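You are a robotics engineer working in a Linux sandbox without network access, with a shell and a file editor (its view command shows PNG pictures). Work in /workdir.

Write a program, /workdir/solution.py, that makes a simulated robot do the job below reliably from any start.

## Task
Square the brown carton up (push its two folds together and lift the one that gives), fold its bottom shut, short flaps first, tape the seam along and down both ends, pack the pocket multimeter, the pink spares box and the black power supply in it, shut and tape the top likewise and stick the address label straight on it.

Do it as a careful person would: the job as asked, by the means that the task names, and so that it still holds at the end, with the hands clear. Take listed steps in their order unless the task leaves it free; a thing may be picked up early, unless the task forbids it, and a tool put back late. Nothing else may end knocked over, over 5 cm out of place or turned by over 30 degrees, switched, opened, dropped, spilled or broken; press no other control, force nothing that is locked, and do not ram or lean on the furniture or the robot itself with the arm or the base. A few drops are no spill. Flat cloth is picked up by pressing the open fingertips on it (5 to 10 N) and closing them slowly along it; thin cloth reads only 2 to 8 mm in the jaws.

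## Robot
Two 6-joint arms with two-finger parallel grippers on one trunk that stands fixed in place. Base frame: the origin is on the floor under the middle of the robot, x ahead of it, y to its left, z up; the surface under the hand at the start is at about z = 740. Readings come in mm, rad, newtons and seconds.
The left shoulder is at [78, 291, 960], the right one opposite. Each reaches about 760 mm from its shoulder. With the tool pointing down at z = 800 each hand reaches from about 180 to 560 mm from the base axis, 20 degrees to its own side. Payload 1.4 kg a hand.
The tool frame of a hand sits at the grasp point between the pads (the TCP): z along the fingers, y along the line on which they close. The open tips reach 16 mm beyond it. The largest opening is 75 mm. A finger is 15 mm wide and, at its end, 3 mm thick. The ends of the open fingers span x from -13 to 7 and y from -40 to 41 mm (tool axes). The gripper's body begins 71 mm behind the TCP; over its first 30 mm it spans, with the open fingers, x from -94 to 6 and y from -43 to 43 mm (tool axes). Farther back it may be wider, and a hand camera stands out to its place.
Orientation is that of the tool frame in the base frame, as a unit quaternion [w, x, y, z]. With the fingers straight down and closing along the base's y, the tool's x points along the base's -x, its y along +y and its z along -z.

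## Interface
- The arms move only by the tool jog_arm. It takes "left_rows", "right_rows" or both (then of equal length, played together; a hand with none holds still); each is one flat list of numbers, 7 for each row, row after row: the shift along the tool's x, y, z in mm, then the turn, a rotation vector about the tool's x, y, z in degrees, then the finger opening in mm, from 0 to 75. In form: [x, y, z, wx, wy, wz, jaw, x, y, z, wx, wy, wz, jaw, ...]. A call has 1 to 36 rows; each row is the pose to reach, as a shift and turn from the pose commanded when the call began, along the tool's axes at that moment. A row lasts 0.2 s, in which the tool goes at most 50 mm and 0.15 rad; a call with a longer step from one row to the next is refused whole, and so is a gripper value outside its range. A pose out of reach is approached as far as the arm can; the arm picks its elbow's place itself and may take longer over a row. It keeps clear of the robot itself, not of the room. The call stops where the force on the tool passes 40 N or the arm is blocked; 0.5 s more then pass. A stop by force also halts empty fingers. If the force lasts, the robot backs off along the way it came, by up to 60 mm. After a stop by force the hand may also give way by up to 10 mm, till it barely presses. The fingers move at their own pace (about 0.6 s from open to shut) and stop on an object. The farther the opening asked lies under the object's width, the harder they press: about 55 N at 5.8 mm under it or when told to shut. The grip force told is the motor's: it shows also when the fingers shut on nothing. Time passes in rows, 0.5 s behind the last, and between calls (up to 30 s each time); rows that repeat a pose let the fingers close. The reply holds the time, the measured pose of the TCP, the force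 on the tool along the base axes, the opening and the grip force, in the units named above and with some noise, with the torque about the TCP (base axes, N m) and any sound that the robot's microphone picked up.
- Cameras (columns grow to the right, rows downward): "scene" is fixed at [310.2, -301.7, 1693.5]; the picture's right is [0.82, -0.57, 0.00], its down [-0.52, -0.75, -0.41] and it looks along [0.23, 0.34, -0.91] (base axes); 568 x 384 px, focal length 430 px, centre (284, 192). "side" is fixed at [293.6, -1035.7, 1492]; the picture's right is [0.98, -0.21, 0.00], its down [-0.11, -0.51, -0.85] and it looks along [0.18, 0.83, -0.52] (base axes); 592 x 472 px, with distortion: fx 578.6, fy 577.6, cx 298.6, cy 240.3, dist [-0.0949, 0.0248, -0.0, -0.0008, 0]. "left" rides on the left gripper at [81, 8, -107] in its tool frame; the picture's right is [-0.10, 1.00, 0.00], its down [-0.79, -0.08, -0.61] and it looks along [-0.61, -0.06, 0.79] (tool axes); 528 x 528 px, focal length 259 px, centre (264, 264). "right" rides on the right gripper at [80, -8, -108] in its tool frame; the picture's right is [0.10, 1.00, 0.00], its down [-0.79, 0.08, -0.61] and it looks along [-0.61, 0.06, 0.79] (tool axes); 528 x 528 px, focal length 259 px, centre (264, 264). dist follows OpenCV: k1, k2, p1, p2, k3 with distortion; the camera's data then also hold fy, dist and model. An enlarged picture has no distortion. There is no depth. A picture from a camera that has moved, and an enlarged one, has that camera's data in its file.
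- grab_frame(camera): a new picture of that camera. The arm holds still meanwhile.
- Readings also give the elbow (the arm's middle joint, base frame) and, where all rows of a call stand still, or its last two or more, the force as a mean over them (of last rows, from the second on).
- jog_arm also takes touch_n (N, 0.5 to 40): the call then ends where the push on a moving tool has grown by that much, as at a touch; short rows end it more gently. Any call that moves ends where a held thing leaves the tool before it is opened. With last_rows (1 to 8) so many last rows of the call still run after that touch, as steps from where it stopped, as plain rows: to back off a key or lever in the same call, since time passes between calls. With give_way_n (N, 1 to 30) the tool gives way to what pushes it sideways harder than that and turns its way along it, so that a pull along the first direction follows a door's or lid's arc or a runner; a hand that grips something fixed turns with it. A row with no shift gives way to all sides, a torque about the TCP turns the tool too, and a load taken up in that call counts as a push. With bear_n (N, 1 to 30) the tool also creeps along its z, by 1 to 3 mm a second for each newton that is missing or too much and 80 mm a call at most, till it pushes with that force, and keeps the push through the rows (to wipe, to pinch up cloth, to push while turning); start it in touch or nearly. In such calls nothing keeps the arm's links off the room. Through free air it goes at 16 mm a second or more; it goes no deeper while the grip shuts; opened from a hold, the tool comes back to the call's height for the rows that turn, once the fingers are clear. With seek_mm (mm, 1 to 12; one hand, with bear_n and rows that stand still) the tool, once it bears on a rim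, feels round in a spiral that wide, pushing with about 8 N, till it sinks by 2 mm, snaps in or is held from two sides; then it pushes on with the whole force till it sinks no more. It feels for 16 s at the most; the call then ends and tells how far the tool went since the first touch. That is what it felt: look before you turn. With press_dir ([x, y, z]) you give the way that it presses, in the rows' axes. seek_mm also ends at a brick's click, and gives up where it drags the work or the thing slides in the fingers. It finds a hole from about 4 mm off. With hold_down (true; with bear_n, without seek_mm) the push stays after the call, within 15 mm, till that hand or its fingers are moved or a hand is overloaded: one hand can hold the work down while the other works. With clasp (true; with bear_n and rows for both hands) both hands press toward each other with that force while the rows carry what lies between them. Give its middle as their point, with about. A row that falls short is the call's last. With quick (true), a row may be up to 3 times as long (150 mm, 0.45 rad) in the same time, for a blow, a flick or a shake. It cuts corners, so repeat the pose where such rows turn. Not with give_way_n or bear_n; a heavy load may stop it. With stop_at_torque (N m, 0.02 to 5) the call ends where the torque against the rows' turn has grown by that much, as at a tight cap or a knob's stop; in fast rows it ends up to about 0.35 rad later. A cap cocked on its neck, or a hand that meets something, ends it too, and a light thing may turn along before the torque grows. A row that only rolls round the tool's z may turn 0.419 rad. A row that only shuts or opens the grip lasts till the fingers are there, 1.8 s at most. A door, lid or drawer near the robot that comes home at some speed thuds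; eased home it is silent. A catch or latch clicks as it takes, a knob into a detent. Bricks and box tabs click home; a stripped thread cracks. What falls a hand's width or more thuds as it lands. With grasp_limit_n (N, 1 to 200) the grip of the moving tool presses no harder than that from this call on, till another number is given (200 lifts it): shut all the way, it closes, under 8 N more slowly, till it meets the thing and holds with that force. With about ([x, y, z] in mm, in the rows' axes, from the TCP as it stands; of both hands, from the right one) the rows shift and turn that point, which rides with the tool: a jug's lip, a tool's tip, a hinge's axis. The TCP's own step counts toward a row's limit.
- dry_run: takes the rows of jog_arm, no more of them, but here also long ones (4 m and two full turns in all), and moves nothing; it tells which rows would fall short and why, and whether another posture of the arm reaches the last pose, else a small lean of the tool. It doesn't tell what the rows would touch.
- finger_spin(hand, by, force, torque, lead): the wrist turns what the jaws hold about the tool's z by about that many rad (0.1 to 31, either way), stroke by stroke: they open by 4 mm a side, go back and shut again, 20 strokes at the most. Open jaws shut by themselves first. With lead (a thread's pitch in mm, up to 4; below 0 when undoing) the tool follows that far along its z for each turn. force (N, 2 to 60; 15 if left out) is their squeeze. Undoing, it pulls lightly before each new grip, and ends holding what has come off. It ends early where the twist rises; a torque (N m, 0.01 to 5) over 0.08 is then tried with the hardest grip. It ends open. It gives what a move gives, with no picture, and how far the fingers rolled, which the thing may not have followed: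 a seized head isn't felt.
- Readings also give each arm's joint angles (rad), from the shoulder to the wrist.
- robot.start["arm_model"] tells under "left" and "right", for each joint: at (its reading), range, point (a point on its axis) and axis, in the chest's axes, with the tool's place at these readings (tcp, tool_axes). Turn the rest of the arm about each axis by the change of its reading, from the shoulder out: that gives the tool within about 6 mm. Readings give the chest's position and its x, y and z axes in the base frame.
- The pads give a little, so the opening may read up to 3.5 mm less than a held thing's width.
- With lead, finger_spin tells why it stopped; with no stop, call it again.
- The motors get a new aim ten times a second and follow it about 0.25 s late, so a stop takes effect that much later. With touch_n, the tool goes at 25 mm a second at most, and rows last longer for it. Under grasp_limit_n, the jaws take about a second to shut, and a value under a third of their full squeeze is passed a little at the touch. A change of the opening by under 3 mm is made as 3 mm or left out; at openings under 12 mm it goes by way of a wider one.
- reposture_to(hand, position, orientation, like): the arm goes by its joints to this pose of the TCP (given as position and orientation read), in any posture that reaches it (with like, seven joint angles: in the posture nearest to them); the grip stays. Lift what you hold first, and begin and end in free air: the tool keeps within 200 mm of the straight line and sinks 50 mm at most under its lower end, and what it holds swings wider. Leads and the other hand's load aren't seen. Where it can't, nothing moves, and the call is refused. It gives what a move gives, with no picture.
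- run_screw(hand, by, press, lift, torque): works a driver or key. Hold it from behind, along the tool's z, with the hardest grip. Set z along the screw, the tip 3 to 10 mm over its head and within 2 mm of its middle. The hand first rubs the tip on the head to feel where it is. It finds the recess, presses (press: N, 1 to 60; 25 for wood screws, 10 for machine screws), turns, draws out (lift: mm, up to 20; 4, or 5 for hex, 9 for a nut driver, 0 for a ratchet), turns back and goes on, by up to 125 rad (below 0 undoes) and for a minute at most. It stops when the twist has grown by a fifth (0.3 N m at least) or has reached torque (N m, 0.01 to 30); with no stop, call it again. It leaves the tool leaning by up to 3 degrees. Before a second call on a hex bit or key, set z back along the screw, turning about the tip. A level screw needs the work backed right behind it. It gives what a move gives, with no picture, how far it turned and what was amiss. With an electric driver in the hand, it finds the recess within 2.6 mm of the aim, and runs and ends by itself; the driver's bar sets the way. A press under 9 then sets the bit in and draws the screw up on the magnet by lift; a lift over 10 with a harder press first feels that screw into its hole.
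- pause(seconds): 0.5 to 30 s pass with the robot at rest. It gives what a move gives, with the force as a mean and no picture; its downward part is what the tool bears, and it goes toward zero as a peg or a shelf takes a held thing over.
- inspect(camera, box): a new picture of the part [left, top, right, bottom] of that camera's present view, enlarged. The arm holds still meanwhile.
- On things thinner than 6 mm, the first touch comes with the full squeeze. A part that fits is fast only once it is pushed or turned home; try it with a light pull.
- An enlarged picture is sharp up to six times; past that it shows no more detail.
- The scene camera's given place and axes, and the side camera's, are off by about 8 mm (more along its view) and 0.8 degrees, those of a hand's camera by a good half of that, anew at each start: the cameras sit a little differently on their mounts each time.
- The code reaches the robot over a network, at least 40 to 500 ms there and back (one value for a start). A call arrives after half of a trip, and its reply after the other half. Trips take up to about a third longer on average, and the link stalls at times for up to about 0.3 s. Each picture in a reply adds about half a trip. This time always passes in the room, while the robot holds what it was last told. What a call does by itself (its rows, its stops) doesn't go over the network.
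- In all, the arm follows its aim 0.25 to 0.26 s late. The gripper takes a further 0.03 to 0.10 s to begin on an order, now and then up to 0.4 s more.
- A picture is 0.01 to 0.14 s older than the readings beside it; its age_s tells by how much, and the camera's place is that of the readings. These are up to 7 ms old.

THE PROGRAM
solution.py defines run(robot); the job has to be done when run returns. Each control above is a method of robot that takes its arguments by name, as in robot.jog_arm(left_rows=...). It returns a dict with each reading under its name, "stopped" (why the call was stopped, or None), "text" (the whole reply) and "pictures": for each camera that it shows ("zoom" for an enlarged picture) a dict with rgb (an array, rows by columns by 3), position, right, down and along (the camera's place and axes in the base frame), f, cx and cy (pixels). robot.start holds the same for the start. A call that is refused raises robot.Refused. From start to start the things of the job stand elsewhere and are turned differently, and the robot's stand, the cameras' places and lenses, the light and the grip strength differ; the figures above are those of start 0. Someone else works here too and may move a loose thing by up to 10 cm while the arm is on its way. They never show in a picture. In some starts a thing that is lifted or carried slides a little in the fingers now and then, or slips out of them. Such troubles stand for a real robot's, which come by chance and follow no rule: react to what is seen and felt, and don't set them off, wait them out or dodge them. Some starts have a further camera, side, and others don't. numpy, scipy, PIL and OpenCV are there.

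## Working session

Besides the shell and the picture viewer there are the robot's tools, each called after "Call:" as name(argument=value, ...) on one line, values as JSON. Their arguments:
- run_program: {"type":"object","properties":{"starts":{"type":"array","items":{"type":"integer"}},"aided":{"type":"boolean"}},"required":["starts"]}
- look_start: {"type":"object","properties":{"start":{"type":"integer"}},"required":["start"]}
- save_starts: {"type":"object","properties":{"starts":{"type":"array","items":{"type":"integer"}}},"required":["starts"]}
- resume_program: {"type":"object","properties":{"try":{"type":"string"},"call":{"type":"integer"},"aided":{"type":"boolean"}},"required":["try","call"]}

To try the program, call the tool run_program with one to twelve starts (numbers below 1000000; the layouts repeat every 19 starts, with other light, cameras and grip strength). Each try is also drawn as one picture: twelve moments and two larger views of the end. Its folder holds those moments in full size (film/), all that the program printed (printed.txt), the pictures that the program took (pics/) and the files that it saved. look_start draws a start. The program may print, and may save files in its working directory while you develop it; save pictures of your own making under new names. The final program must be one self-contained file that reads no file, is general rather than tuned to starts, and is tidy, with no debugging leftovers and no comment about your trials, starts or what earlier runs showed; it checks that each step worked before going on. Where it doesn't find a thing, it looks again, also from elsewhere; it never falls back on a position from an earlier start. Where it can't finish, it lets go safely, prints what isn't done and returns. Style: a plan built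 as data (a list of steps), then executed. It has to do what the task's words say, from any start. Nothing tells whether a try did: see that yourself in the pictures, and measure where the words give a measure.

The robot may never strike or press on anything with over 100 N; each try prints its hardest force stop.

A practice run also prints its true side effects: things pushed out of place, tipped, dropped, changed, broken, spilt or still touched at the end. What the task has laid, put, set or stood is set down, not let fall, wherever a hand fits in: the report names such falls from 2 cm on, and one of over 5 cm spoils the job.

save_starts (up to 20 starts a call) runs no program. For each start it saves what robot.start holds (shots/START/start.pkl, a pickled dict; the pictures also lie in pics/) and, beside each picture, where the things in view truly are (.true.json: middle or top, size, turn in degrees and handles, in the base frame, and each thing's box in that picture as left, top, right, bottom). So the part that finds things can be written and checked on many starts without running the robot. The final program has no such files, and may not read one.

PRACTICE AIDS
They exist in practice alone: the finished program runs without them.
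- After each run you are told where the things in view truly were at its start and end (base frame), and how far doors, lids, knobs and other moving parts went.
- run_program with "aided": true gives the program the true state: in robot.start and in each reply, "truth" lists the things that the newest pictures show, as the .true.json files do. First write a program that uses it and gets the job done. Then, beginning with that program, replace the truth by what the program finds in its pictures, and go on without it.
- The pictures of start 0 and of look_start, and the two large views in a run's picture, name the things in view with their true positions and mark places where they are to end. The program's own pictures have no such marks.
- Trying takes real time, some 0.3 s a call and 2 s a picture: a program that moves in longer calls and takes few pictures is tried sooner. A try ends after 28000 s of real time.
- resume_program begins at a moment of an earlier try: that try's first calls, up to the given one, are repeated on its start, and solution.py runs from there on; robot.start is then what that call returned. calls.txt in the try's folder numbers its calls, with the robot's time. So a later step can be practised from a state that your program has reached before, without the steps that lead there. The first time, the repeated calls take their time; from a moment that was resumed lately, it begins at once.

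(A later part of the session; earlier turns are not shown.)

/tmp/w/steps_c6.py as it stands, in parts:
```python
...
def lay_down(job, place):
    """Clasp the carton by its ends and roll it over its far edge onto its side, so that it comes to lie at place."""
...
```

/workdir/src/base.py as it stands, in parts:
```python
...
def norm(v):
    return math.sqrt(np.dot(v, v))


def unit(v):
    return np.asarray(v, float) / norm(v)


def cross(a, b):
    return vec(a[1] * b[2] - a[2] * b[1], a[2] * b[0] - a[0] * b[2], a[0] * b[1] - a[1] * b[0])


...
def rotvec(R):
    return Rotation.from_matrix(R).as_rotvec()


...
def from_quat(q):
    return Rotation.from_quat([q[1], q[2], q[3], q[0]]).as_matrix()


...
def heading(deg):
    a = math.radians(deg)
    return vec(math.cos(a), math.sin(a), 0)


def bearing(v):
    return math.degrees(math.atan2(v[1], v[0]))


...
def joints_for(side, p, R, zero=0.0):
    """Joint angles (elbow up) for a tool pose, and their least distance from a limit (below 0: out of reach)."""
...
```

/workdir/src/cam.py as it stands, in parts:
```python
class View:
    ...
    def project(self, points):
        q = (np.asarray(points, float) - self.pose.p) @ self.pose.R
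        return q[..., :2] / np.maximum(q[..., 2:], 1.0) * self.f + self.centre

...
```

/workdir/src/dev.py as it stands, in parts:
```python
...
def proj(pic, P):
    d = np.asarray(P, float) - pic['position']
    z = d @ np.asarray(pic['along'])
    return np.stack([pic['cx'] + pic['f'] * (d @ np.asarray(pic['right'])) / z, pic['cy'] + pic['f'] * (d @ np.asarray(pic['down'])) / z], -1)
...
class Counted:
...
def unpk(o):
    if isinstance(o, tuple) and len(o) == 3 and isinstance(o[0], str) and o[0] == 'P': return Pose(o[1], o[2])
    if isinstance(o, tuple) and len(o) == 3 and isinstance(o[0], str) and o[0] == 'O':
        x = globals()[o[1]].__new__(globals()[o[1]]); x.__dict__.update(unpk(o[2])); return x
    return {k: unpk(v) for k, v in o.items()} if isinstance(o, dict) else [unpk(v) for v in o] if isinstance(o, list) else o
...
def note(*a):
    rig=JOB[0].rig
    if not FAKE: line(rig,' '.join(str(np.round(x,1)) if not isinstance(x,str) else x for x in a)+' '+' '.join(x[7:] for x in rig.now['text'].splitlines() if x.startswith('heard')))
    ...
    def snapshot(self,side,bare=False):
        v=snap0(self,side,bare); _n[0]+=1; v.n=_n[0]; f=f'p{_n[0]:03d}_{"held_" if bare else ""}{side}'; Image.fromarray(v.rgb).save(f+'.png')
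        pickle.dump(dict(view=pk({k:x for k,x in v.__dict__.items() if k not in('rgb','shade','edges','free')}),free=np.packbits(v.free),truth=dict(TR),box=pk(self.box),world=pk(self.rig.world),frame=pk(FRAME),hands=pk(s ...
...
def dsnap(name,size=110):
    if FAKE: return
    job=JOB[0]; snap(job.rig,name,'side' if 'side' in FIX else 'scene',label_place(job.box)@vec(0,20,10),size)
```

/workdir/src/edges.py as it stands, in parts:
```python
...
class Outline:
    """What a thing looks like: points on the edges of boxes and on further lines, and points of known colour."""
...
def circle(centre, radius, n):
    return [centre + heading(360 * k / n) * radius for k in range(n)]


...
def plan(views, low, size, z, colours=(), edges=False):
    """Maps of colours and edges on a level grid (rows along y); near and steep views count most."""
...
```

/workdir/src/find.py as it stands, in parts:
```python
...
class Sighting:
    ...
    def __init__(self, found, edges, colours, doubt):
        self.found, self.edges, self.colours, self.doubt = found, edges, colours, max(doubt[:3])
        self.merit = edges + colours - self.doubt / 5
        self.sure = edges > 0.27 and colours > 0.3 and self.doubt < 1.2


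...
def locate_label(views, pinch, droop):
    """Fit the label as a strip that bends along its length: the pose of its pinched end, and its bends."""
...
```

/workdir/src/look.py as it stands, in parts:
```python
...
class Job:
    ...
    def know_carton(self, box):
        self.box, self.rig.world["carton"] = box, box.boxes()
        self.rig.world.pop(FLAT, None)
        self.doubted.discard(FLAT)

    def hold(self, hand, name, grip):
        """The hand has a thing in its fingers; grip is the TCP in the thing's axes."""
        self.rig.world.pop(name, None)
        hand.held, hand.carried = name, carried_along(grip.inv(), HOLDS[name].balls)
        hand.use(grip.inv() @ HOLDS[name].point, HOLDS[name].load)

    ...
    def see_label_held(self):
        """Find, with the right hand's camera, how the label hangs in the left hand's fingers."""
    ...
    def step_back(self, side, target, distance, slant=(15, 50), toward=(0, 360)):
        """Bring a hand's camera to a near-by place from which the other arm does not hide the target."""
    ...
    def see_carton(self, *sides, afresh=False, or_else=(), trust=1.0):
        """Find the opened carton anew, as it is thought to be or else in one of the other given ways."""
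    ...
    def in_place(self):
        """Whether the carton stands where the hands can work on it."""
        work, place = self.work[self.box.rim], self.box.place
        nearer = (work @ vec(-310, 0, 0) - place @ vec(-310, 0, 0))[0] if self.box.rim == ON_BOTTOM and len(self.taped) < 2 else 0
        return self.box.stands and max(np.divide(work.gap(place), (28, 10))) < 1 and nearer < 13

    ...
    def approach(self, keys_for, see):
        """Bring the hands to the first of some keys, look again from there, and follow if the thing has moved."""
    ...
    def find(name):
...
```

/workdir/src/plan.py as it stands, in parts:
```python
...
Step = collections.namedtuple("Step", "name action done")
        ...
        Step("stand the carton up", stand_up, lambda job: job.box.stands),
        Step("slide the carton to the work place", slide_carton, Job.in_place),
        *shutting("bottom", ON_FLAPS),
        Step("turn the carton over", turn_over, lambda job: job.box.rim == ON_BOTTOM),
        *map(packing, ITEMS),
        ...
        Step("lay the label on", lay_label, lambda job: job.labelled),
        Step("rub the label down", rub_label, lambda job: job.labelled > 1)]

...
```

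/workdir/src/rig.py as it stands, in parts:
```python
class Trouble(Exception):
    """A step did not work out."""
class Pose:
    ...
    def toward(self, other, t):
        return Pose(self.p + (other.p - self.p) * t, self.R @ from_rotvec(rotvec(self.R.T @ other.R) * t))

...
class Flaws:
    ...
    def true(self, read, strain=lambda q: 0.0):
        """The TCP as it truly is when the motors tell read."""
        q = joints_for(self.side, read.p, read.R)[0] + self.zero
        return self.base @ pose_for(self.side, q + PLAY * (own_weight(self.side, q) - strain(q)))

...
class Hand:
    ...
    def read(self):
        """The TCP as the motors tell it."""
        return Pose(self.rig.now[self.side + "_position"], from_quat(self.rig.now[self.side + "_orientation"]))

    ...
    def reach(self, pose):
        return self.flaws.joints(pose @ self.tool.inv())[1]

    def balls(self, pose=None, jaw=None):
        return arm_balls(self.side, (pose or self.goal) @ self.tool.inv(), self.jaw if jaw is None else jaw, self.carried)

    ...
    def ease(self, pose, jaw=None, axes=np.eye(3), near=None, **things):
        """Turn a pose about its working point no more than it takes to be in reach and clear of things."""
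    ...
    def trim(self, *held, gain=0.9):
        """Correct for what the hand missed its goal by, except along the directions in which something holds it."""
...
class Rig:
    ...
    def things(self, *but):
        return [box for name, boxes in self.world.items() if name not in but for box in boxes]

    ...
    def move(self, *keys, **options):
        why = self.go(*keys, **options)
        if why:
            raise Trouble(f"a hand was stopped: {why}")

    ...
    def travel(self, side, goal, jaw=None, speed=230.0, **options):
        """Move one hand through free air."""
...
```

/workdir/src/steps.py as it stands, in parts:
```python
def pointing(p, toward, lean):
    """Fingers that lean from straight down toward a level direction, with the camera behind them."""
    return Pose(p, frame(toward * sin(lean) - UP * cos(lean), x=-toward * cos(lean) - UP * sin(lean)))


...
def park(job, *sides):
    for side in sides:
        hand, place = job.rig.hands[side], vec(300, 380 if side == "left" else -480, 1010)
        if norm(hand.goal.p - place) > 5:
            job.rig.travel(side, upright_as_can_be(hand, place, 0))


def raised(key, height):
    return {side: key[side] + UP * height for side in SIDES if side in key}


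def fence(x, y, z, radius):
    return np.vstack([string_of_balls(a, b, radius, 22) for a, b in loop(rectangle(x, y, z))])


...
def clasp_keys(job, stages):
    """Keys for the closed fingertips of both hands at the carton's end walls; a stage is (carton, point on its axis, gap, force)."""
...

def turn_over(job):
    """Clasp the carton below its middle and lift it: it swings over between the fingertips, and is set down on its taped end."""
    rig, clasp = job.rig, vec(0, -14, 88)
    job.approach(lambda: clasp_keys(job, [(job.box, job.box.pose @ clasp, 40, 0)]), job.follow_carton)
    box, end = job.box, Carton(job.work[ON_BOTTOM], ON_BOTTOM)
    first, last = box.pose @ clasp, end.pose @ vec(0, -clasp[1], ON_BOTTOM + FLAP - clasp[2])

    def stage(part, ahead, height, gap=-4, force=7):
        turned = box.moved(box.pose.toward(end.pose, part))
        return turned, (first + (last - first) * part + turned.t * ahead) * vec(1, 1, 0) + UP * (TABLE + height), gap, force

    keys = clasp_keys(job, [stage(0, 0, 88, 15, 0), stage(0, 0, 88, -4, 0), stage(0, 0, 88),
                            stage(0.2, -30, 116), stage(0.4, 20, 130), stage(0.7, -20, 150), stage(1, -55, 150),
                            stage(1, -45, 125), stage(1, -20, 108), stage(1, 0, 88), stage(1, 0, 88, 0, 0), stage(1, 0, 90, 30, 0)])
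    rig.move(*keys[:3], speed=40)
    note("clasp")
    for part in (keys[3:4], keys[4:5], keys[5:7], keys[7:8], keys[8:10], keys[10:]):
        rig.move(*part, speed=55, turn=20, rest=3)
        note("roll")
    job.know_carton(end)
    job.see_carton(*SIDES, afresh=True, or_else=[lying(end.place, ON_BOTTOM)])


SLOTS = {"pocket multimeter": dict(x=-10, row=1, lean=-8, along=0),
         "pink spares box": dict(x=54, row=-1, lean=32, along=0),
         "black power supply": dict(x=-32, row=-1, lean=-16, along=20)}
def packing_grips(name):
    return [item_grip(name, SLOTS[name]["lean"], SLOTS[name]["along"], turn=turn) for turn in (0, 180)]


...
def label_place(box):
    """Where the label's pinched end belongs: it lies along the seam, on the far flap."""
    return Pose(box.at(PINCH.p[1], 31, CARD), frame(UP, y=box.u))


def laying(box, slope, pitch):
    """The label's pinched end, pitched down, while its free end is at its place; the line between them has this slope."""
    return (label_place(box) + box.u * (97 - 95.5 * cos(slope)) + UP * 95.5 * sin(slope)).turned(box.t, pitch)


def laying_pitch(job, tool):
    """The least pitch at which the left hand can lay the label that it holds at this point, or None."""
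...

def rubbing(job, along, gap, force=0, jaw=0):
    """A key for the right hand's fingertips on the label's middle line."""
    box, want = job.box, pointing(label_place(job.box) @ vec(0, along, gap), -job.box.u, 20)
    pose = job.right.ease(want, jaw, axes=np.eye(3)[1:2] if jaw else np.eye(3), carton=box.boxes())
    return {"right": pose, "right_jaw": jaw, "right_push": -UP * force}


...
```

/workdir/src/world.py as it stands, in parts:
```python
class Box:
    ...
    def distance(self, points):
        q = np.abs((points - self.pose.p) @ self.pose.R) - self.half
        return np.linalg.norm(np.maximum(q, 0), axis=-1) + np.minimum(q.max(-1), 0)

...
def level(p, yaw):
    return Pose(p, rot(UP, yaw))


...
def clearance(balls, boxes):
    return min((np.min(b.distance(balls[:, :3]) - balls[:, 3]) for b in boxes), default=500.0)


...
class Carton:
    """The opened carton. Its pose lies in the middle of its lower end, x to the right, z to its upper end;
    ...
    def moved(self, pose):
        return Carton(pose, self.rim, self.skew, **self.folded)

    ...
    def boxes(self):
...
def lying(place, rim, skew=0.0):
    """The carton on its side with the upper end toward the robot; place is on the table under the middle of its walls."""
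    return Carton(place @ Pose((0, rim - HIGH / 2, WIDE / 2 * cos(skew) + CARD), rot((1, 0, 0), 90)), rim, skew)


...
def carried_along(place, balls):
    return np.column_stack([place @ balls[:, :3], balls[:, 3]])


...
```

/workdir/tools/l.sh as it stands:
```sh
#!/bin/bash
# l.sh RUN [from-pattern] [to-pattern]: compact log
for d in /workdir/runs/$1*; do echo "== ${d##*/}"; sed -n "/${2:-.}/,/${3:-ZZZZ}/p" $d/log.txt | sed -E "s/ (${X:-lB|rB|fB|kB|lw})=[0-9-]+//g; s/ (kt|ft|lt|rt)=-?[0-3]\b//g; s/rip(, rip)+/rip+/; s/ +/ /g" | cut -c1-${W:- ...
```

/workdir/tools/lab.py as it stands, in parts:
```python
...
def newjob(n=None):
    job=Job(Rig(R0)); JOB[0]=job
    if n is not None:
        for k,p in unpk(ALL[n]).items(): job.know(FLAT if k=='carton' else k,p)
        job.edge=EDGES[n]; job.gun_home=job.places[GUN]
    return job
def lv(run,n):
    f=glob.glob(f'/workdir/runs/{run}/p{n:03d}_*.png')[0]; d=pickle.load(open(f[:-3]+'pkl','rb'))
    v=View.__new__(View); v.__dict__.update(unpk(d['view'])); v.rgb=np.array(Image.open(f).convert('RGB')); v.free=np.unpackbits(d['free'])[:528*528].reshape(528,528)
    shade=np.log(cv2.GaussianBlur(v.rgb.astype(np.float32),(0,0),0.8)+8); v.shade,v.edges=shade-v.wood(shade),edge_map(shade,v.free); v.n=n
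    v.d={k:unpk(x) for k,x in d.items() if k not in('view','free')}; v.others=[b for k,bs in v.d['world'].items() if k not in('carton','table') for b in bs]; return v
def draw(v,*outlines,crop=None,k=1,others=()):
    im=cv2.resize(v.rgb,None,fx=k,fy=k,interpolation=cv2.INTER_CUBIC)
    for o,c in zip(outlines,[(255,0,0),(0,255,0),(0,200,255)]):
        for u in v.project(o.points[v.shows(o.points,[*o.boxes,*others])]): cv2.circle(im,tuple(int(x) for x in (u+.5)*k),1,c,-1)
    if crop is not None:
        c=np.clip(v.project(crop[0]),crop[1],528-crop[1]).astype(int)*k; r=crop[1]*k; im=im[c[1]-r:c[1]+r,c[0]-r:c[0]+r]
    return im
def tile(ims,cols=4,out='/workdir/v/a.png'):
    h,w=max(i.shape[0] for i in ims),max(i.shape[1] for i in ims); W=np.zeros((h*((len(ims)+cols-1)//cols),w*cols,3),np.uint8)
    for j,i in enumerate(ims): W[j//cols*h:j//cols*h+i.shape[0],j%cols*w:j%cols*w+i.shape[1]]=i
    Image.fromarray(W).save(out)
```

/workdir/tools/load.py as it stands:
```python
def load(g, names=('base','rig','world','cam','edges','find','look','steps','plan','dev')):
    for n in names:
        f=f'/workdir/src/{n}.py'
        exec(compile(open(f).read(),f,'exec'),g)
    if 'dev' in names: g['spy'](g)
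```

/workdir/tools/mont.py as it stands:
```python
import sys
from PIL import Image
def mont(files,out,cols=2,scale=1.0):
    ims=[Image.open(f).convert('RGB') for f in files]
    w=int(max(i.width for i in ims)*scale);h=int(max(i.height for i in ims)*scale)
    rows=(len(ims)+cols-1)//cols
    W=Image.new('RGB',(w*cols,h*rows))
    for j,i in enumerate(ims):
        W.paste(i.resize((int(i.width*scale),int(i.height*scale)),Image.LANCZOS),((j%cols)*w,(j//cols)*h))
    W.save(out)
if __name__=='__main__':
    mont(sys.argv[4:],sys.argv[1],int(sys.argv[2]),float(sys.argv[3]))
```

```bash
cd /workdir; tools/l.sh 059 "MARK survey"; python3 tools/mont.py v/a.png 4 0.55 $(ls runs/059_start0/s0*png | head -4) $(ls runs/059_start9/s0*png | head -4)
```

```text
== 059_start0
MARK survey call 60 t=142
way 15 0 -1 25 lm0,0,0 F0,0,0 rm0,0,0 F2,-1,2 C 516 -66 742 -89 0
 see label p29 e0.95 c0.20 d0.4 UNSURE moved [0.4 0.4] err [-0.9 0.8] 0.6
 see label p30 e0.94 c0.48 d0.4 moved [0.7 0.5] err [-0.5 0. ] 0.7
way 15 0 -1 25 lm0,0,0 F0,0,1 rm0,-1,-2 F-1,0,-1 C 516 -66 742 -89 0
pinched 0.3 lm1,0,1 F0,0,-1 rm0,-1,-2 F0,0,0 C 516 -66 742 -89 0
MARK got call 70 t=203
hangs 80.6 [-0.8 -2.5 0.9] -0.3 [-0.5 13.2 3.3] lm0,0,1 F-1,0,1 rm0,0,0 F-3,0,0 C 516 -66 742 -89 0
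laid lm2,-1,2 F-1,1,2 rm0,0,1 F-3,0,0 C 516 -66 742 -89 0
pressed lm2,-1,2 F-1,1,1 rm13,-23,1 F4,-7,11 C 517 -65 746 -90 2
open lm0,0,-2 F2,-2,-2 rm13,-22,1 F4,-4,11 C 517 -64 746 -90 2
away lm1,0,-2 F2,-2,-2 rm12,-21,1 F4,-5,10 C 517 -64 746 -90 2
MARK laid call 87 t=243
rubbed lm2,-1,0 F1,0,1 rm9,-14,-1 F5,-3,7 C 465 46 746 -90 2
rubbed lm2,-1,0 F0,0,0 rm-2,-7,-9 F4,-1,1 C 396 126 744 -84 1
label 17.8 [-15. -6.8 -0.9] [ 0. 0. -18.9] [-0.2 2.6 1.2] lm-1,1,0 F-1,2,1 rm-1,1,-1 F3,0,0 C 395 128 742 -84 0
TROUBLE the label does not lie flat and straight
== 059_start9
MARK survey call 60 t=144
way 25 -15 -1 25 lm0,0,0 F0,0,0 rm0,0,0 F1,-2,2 C 349 -237 742 -84 0
 see label p29 e0.98 c0.70 d0.3 moved [1.5 0.3] err [-0. 2.1] 0.7
way 25 -15 -1 25 lm1,0,0 F0,0,0 rm-1,0,0 F-2,0,-1 C 349 -237 742 -84 0
pinched 1.5 lm0,0,-1 F0,0,-1 rm-1,0,0 F-2,0,0 C 349 -237 742 -84 0
MARK got call 68 t=201
hangs 81.3 [ 0.6 -1.7 1.4] -0.3 [-0.9 12.7 5.7] lm2,0,1 F-1,0,1 rm-1,0,2 F1,0,1 C 349 -237 742 -84 0
laid lm0,-1,2 F-1,2,2 rm0,-1,1 F0,0,1 C 349 -237 742 -84 0
pressed lm0,-1,1 F-1,3,2 rm12,-9,0 F3,-3,5 C 349 -237 742 -84 0
open lm0,1,-3 F1,-2,-2 rm12,-9,0 F2,-2,5 C 349 -237 742 -84 0
away lm1,0,-1 F1,-3,-2 rm12,-9,0 F3,-2,5 C 348 -235 746 -84 2
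MARK laid call 84 t=239
rubbed lm2,1,1 F1,0,0 rm3,-5,-2 F2,-2,2 C 341 -121 746 -114 2
 !! call 91 None ['right hand out of reach, approached as far as the arm can: row 6 (row 6: joint 6 at its end (1 is at the shoulder); short
 !! call 95 None ['right hand out of reach, approached as far as the arm can: row 7 (row 7: joint 6 at its end (1 is at the shoulder); short
TROUBLE a hand was stopped: out of reach
```

View /workdir/v/a.png

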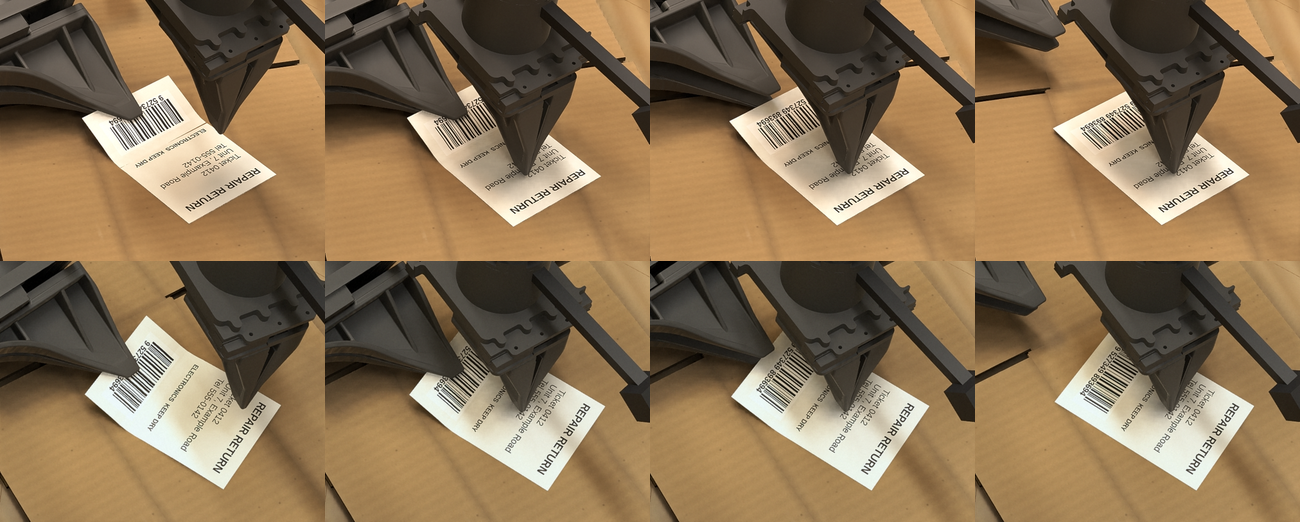

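```bash
cd /workdir
python3 - <<'E'
s=open('src/steps.py').read()
i=s.index('def rubbing(')
s=s[:i]+'''def dab(job, along, jaw):
    """Keys by which the right hand presses straight down on the label; rubbing would drag the carton along."""
    want = pointing(label_place(job.box) @ vec(0, along, 2), -job.box.u, 20)
    pose = job.right.ease(want, jaw, axes=np.eye(3)[1:2] if jaw else np.eye(3), carton=job.box.boxes())
    return [{"right": pose + UP * 12, "right_jaw": jaw}, {"right": pose - UP * 4, "speed": 40},
            {"right_push": -UP * (7 + jaw / 16), "rows": 2}, {"rows": 4}, {"right_push": UP * 0, "rows": 2}, {"right": pose + UP * 12}]


def lay_label(job):
    """Set the label's free end down first and lay the rest after it; the right hand holds it while the left slips out."""
    rig, hand = job.rig, job.left

    def keys():
        pitch = laying_pitch(job, hand.tool) or 40
        way = [laying(job.box, slope, pitch) for slope in np.linspace(pitch + 18, pitch / 5, 6)]
        return [{"left": pose} for pose in (way[0] + UP * 30, *way)]

    def see(_):
        job.step_back("right", hand.goal @ vec(0, 50, -30), 260, (15, 45))
        job.see_label_held()
        return job.see_carton("right")

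    _, above, *down = job.approach(keys, see)
    far, middle = dab(job, 80, 0), dab(job, 45, 0)
    rig.travel("right", far[0]["right"] + UP * 40 + job.box.u * 20, 0)
    rig.move(above, speed=50)
    hand.trim()
    rig.move(*down, speed=30)
    note("laid")
    rig.move(*far, *middle[:4], speed=70)
    note("pressed")
    dsnap("pressed")
    hand.held = hand.carried = None
    job.labelled = 1
    rig.move({"left": hand.goal + UP * 6, "left_jaw": 14, "rows": 4}, {"left": hand.goal @ Pose((0, -60, 6))}, speed=25)
    hand.use(TIP)
    rig.move(*middle[4:], speed=70)
    note("away")


def press_label(job):
    """Press the label down, along its middle and its edges, and see that it lies flat and straight."""
    park(job, "left")
    job.approach(lambda: [raised(dab(job, 40, 0)[0], 70)], job.see_carton)
    for jaw, spots in ((0, (-7, 12, 31, 50, 69, 88)), (54, (80, 40, 0))):
        job.rig.move(*(key for along in spots for key in dab(job, along, jaw)), speed=70)
        note("dabbed")
    for side in SIDES:
        job.step_back(side, job.box.at(), 270, (30, 50))
    job.see_carton(*SIDES)
    place = label_place(job.box)
    sighting, bends = locate_label([job.snapshot(side) for side in SIDES], place, 0)
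    note("label", sighting.edges * 100, (place.inv() @ sighting.found).p, np.degrees(rotvec(place.R.T @ sighting.found.R)), bends)
    if not sighting.sure or max(np.abs(bends)) > 6 or max(np.divide(place.gap(sighting.found), (15, 6))) > 1:
        raise Trouble("the label does not lie flat and straight")
    job.labelled = 2
'''
i=s.index('def turn_over('); j=s.index('SLOTS = ')
s=s[:i]+'''def lay_down(job):
    """Clasp the carton off its middle and lift it: it swings between the fingertips, and is set down with its taped end away."""
    rig, clasp, others = job.rig, vec(0, -40, 113), job.rig.things("carton", "table")
    job.approach(lambda: clasp_keys(job, [(job.box, job.box.pose @ clasp, 40, 0)]), job.follow_carton)
    box, work = job.box, job.work[ON_BOTTOM]
    outline = np.vstack([fence(LONG, HIGH + FLAP, z, 4) - (0, FLAP / 2, 0, 0) for z in (10, 80, 160)])
    spots = [level(work @ vec(0, ahead, 0), yaw) for ahead in range(0, 71, 10) for yaw in (-50, -56, -62, -68)]
    end = lying(max(spots, key=lambda s: min(clearance(carried_along(s, outline), others), 20) - abs(s.p[0] - 470) / 8
                    - abs(bearing(s.R[:, 0]) + 62) / 3), ON_BOTTOM)
    first, last = box.pose @ clasp, end.pose @ vec(0, -clasp[1], ON_BOTTOM + FLAP - clasp[2])

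    def stage(part, height, gap=-4, force=8):
        point = (first + (last - first) * part) * vec(1, 1, 0) + UP * (TABLE + height)
        return box.moved(box.place.toward(end.place, part)), point, gap, force

    keys = clasp_keys(job, [stage(0, 113, 15, 0), stage(0, 113, -4, 0), stage(0, 113), stage(0.15, 140), stage(0.35, 170), stage(0.5, 180),
                            stage(0.75, 150), stage(1, 117), stage(1, 117, 0, 0), stage(1, 120, 30, 0)])
    for part in (keys[:3], keys[3:4], keys[4:6], keys[6:8], keys[8:]):
        rig.move(*part, speed=50, turn=20, rest=3)
        note("roll")
    job.know_carton(end)
    job.see_carton(*SIDES, afresh=True, or_else=[Carton(end.place, ON_BOTTOM)])


'''+s[j:]
open('src/steps.py','w').write(s)
s=open('src/plan.py').read()
s=s.replace('''Step("turn the carton over", turn_over, lambda job: job.box.rim == ON_BOTTOM),''','''Step("lay the carton on its side", lay_down, lambda job: job.box.rim == ON_BOTTOM),''')
s=s.replace('"rub the label down", rub_label','"press the label down", press_label')
s=s.replace('''slide_carton, Job.in_place),''','''slide_carton, lambda job: job.in_place() or job.labelled or job.left.held == LABEL),''')
open('src/plan.py','w').write(s)
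s=open('src/find.py').read()
s=s.replace("self.sure = edges > 0.27 and colours > 0.3 and","self.sure = edges > 0.27 and colours > (0.3 if edges < 0.75 else 0.1) and")
open('src/find.py','w').write(s)
E
cat > /tmp/w/pk.py <<'E'
exec(open('/workdir/tools/lab.py').read())
job=newjob(0); job.know_carton(Carton(level((430,-165,TABLE),-59),ON_BOTTOM)); hand=job.right; placed=[]
names=['lflap','lwall','rflap','rwall','nflap','nwall','fflap','fwall','floor']
for name,slot in SLOTS.items():
    grip=packing_grips(name)[0]; job.hold(hand,name,grip)
    turn = level((0, 0, 0), 0 if grip.R[0, 0] < 0 else 180)
    first, row = math.copysign(16, slot["lean"]), slot["row"] * (WIDE / 2 - ITEMS[name][1] / 2 - 10)
    key=lambda x, y, z, tilt: job.box.pose @ Pose((slot["x"] + x - slot["along"], y, 2 * CARD + z), rot((1, 0, 0), tilt)) @ turn
    way = [key(first, 0, 190, 10), key(first, 0, 70, 4), key(-first / 4, 0, 62, 4), key(0, 0, 42, 0), key(0, row, 40, 14 * slot["row"]),key(0, row, 6, 14 * slot["row"])]
    print(name)
    for a,b in zip(way,way[1:]):
        worst={}
        for f in np.linspace(0,1,8):
            B=hand.balls(a.toward(b,f),ITEMS[name][1]+8)
            for nm,bx in zip(names+['item']*3,job.box.boxes()+placed):
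                d=bx.distance(B[:,:3])-B[:,3]; k=d.argmin()
                if d[k]<worst.get(nm,(9,))[0]: worst[nm]=(round(d[k]),tuple(((a.toward(b,f)@hand.tool.inv()).inv()@B[k,:3]).round().astype(int).tolist()))
        print('  ',round(hand.reach(b),2),worst)
    placed.append(BODIES[name][0].at(key(0,row,0,0)))
E
python3 /tmp/w/pk.py
```

```text
pocket multimeter
   0.69 {}
   0.69 {}
   0.65 {}
   0.82 {'fflap': (3, (-93, 54, -71)), 'fwall': (4, (-44, 43, -22))}
   0.82 {'fflap': (3, (-93, 54, -71)), 'fwall': (3, (-68, 48, -46)), 'floor': (2, (-7, -34, 15))}
pink spares box
   0.77 {'rflap': (-5, (-22, -11, 24)), 'rwall': (-5, (-22, -11, 24))}
   0.71 {'rflap': (-4, (-22, 11, 24)), 'rwall': (-5, (-22, 11, 24)), 'lflap': (8, (86, -8, -114))}
   0.72 {'lflap': (8, (86, -8, -114))}
   0.59 {'nflap': (3, (6, -52, -71)), 'nwall': (4, (6, -40, -22))}
   0.69 {'nflap': (3, (6, -52, -71)), 'nwall': (3, (6, -46, -46)), 'item': (3, (6, 40, -22)), 'floor': (3, (31, 11, -9))}
black power supply
   0.67 {'lflap': (2, (41, 8, 20)), 'lwall': (2, (41, -8, 20))}
   0.66 {'lflap': (2, (41, 8, 20)), 'lwall': (2, (41, -8, 20))}
   0.63 {}
   0.39 {'nflap': (-3, (-80, -42, -86)), 'nwall': (1, (-56, -40, -34))}
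   0.48 {'nflap': (-3, (-80, -42, -86)), 'nwall': (-2, (-80, -42, -86)), 'lflap': (8, (86, -8, -114)), 'floor': (4, (-7, 29, 15)), 'item': (5, (-56, 40, -34)), 'rflap': (9, (-43, 0, -167))}
```

```bash
cd /workdir; ls runs/057_start0/film; python3 - <<'E'
exec(open('/workdir/tools/lab.py').read())
ims=[]
for n in (36,37,45,47,48):
    v=lv('057*',n); ims.append(cv2.resize(draw(v,Outline(v.d['box'].boxes(),step=6)),(440,440),interpolation=cv2.INTER_AREA))
f=sorted(glob.glob('/workdir/runs/057_start0/film/*'))
tile(ims,3)
E
```

```text
00_415s.png
01_467s.png
02_521s.png
03_579s.png
04_632s.png
05_710s.png
06_835s.png
07_932s.png
08_1036s.png
09_1152s.png
10_1219s.png
11_1226s.png
```

View /workdir/v/a.png

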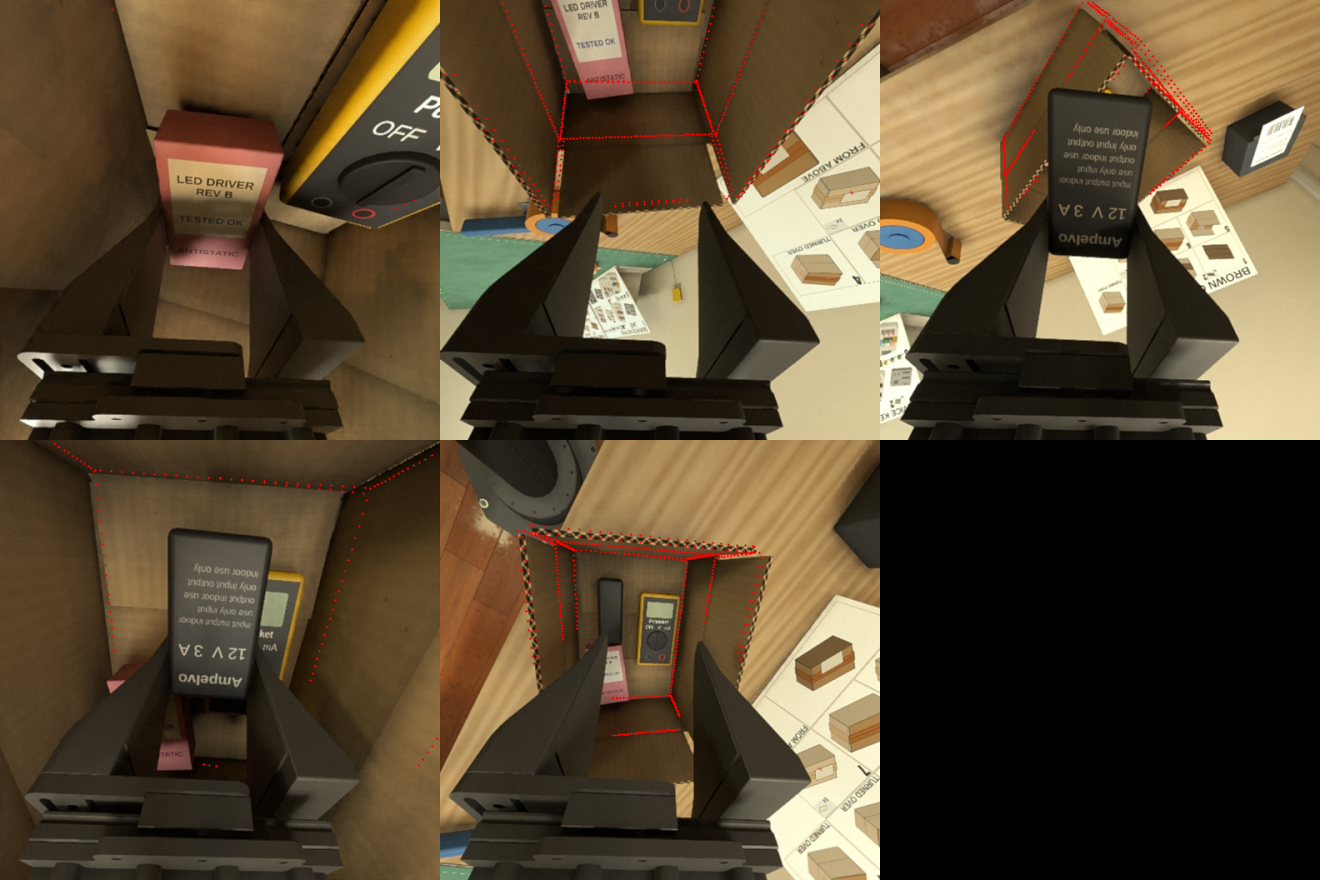

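```bash
cd /workdir; cat > /tmp/w/wr.py <<'E'
exec(open('/workdir/tools/lab.py').read())
def wrist(h,now):
    rd=Pose(now[h.side+'_position'],from_quat(now[h.side+'_orientation'])); tcp=h.flaws.true(rd); q=joints_for(h.side,tcp.p,tcp.R)[0]
    r=heading(math.degrees(q[0])*(-1 if h.side=='left' else 1)); pitch=q[1]+q[2]+q[3]; link=r*math.sin(pitch)+UP*math.cos(pitch); n=cross(UP,r)
    return Pose(tcp@vec(-CRANK,0,-HAND),np.column_stack([cross(n,link),n,link])),tcp,q
c=[]
for f in glob.glob('/workdir/runs/05[3-9]*/p*.pkl'):
    d=pickle.load(open(f,'rb'))
    if 'hands' not in d or 'now' not in d: continue
    v=unpk(d['view']); h=unpk(d['hands'])['left' if v['side']=='right' else 'right']
    if not h.flaws.zero.any(): continue
    W,tcp,qq=wrist(h,d['now']); q=v['pose'].inv()@W.p
    if q[2]>80 and abs(q[0]/q[2])<0.8 and -0.8<q[1]/q[2]<0.1: c.append((norm(q),f,W.R.T@unit(W.p-v['pose'].p),qq))
c.sort(key=lambda x:x[0]); ims=[]; used=[]
for r,f,e,qq in c:
    if abs(e[0])>0.75 or any(abs(e@x)>0.97 for x in used): continue
    used.append(e); run,n=f.split('/')[-2],int(f.split('/')[-1][1:4]); v=lv(run,n); h=v.d['hands']['left' if v.side=='right' else 'right']; W,tcp,_=wrist(h,v.d['now'])
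    print(round(r),run,n,h.side,e*100,np.degrees(qq[4:]))
    im=cv2.resize(v.rgb,None,fx=2,fy=2,interpolation=cv2.INTER_CUBIC); im=(255*(im/255.)**0.7).astype(np.uint8)
    for ax,col in zip(np.eye(3),[(255,0,0),(0,255,0),(0,100,255)]):
        for k in range(-100,101,20): cv2.circle(im,tuple(int(x) for x in v.project(W@(ax*k))*2),4 if k>0 else 2,col,-1)
    cc=np.clip(v.project(W.p),110,528-110).astype(int)*2; ims.append(im[cc[1]-220:cc[1]+220,cc[0]-220:cc[0]+220])
    if len(ims)==6: break
tile(ims,3)
E
python3 /tmp/w/wr.py
```

```text
579 057_start0 17 right [-46.1 -80.1 -38.1] [  43.3 -109.2]
```

View /workdir/v/a.png

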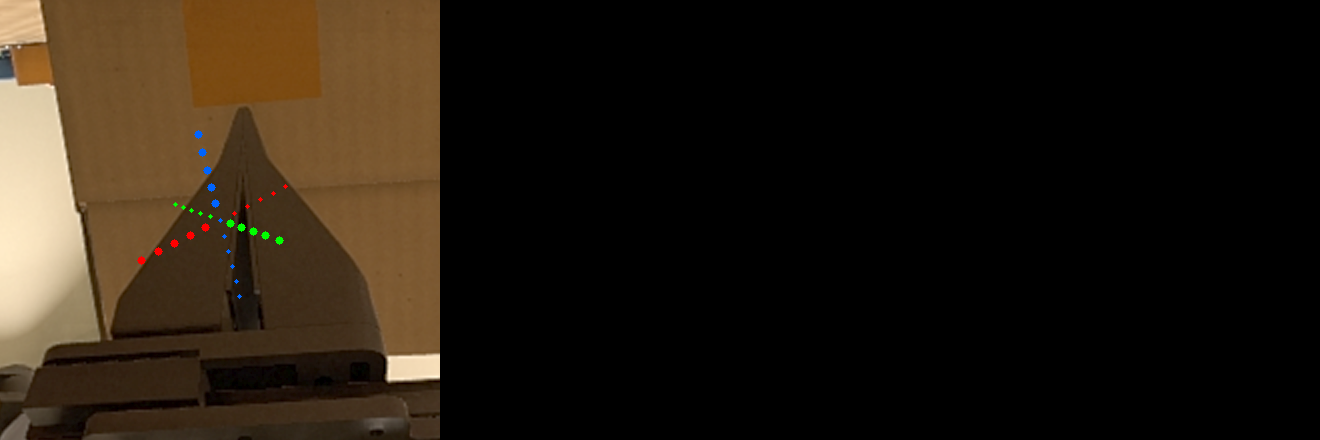

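```bash
cd /workdir; cat > /tmp/w/wr.py <<'E'
exec(open('/workdir/tools/lab.py').read())
def wrist(side,now):
    tcp=Pose(now[side+'_position'],from_quat(now[side+'_orientation'])); q=joints_for(side,tcp.p,tcp.R)[0]
    r=heading(math.degrees(q[0])*(-1 if side=='left' else 1)); pitch=q[1]+q[2]+q[3]; link=r*math.sin(pitch)+UP*math.cos(pitch); n=cross(UP,r)
    return Pose(tcp@vec(-CRANK,0,-HAND),np.column_stack([cross(n,link),n,link])),tcp,q
c=[]
for f in glob.glob('/workdir/runs/*/[sp]*_s[ic]*.pkl'):
    d=pickle.load(open(f,'rb'))
    if 'now' not in d or 'left_position' not in d['now'] or d['f']<900: continue
    for side in SIDES:
        W,tcp,q=wrist(side,d['now']); u=proj(d,[W.p,tcp.p,W@vec(90,0,0),W@vec(-90,0,0),W@vec(0,0,-80)]); e=W.R.T@unit(W.p-d['position'])
        if np.all(u>10) and np.all(u<vec(2*d['cx'],2*d['cy'])-10): c.append((abs(e[0]),f,side,e))
c.sort(key=lambda x:x[0]); ims=[]; used=[]; print(len(c))
for _,f,side,e in c:
    if any(f.split('/')[-2]==x for x in used): continue
    used.append(f.split('/')[-2]); d=pickle.load(open(f,'rb')); W,tcp,q=wrist(side,d['now']); print(f[14:],side,e*100,np.degrees(q[4:]))
    im=np.array(Image.open(f[:-3]+'png').convert('RGB')); k=1.1*1500/d['f']*norm(W.p-d['position'])/1000; im=cv2.resize(im,None,fx=k,fy=k,interpolation=cv2.INTER_CUBIC); im=(255*(im/255.)**0.7).astype(np.uint8)
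    for ax,col in zip(np.eye(3),[(255,0,0),(0,255,0),(0,100,255)]):
        for j in range(-100,101,20): cv2.circle(im,tuple(int(x) for x in proj(d,W@(ax*j))*k),3 if j>0 else 2,col,-1)
    for p in (tcp@vec(81,8 if side=='left' else -8,-107),tcp@vec(0,d['now'][side+'_grip_width']/2,16),tcp@vec(0,-d['now'][side+'_grip_width']/2,16)): cv2.circle(im,tuple(int(x) for x in proj(d,p)*k),3,(255,255,0),-1)
    im=np.pad(im,((300,300),(300,300),(0,0))); cc=(proj(d,W@vec(0,0,45))*k).astype(int)+300; ims.append(im[cc[1]-220:cc[1]+220,cc[0]-220:cc[0]+220])
    if len(ims)==6: break
tile(ims,3)
E
python3 /tmp/w/wr.py
```

```text
25
024_start10/p07_lost_side.pkl right [ 0.5 75.9 65.1] [ 39.3 -21.3]
025_start10/p01_lost_side.pkl right [-2.5 73.8 67.4] [ 23.7 -26. ]
027_start10/p01_turn_side.pkl right [-3.8 73.5 67.7] [ 28.2 -28.2]
023_start10/p03_lost_side.pkl right [ 5.1 76.2 64.6] [ 40.  -16.8]
021_start10/p02_turn_side.pkl right [ 7.8 74.4 66.4] [ 32.9 -30.4]
032_start10/p01_down_scene.pkl left [10.3 41.1 90.6] [ 87.2 -19.5]
```

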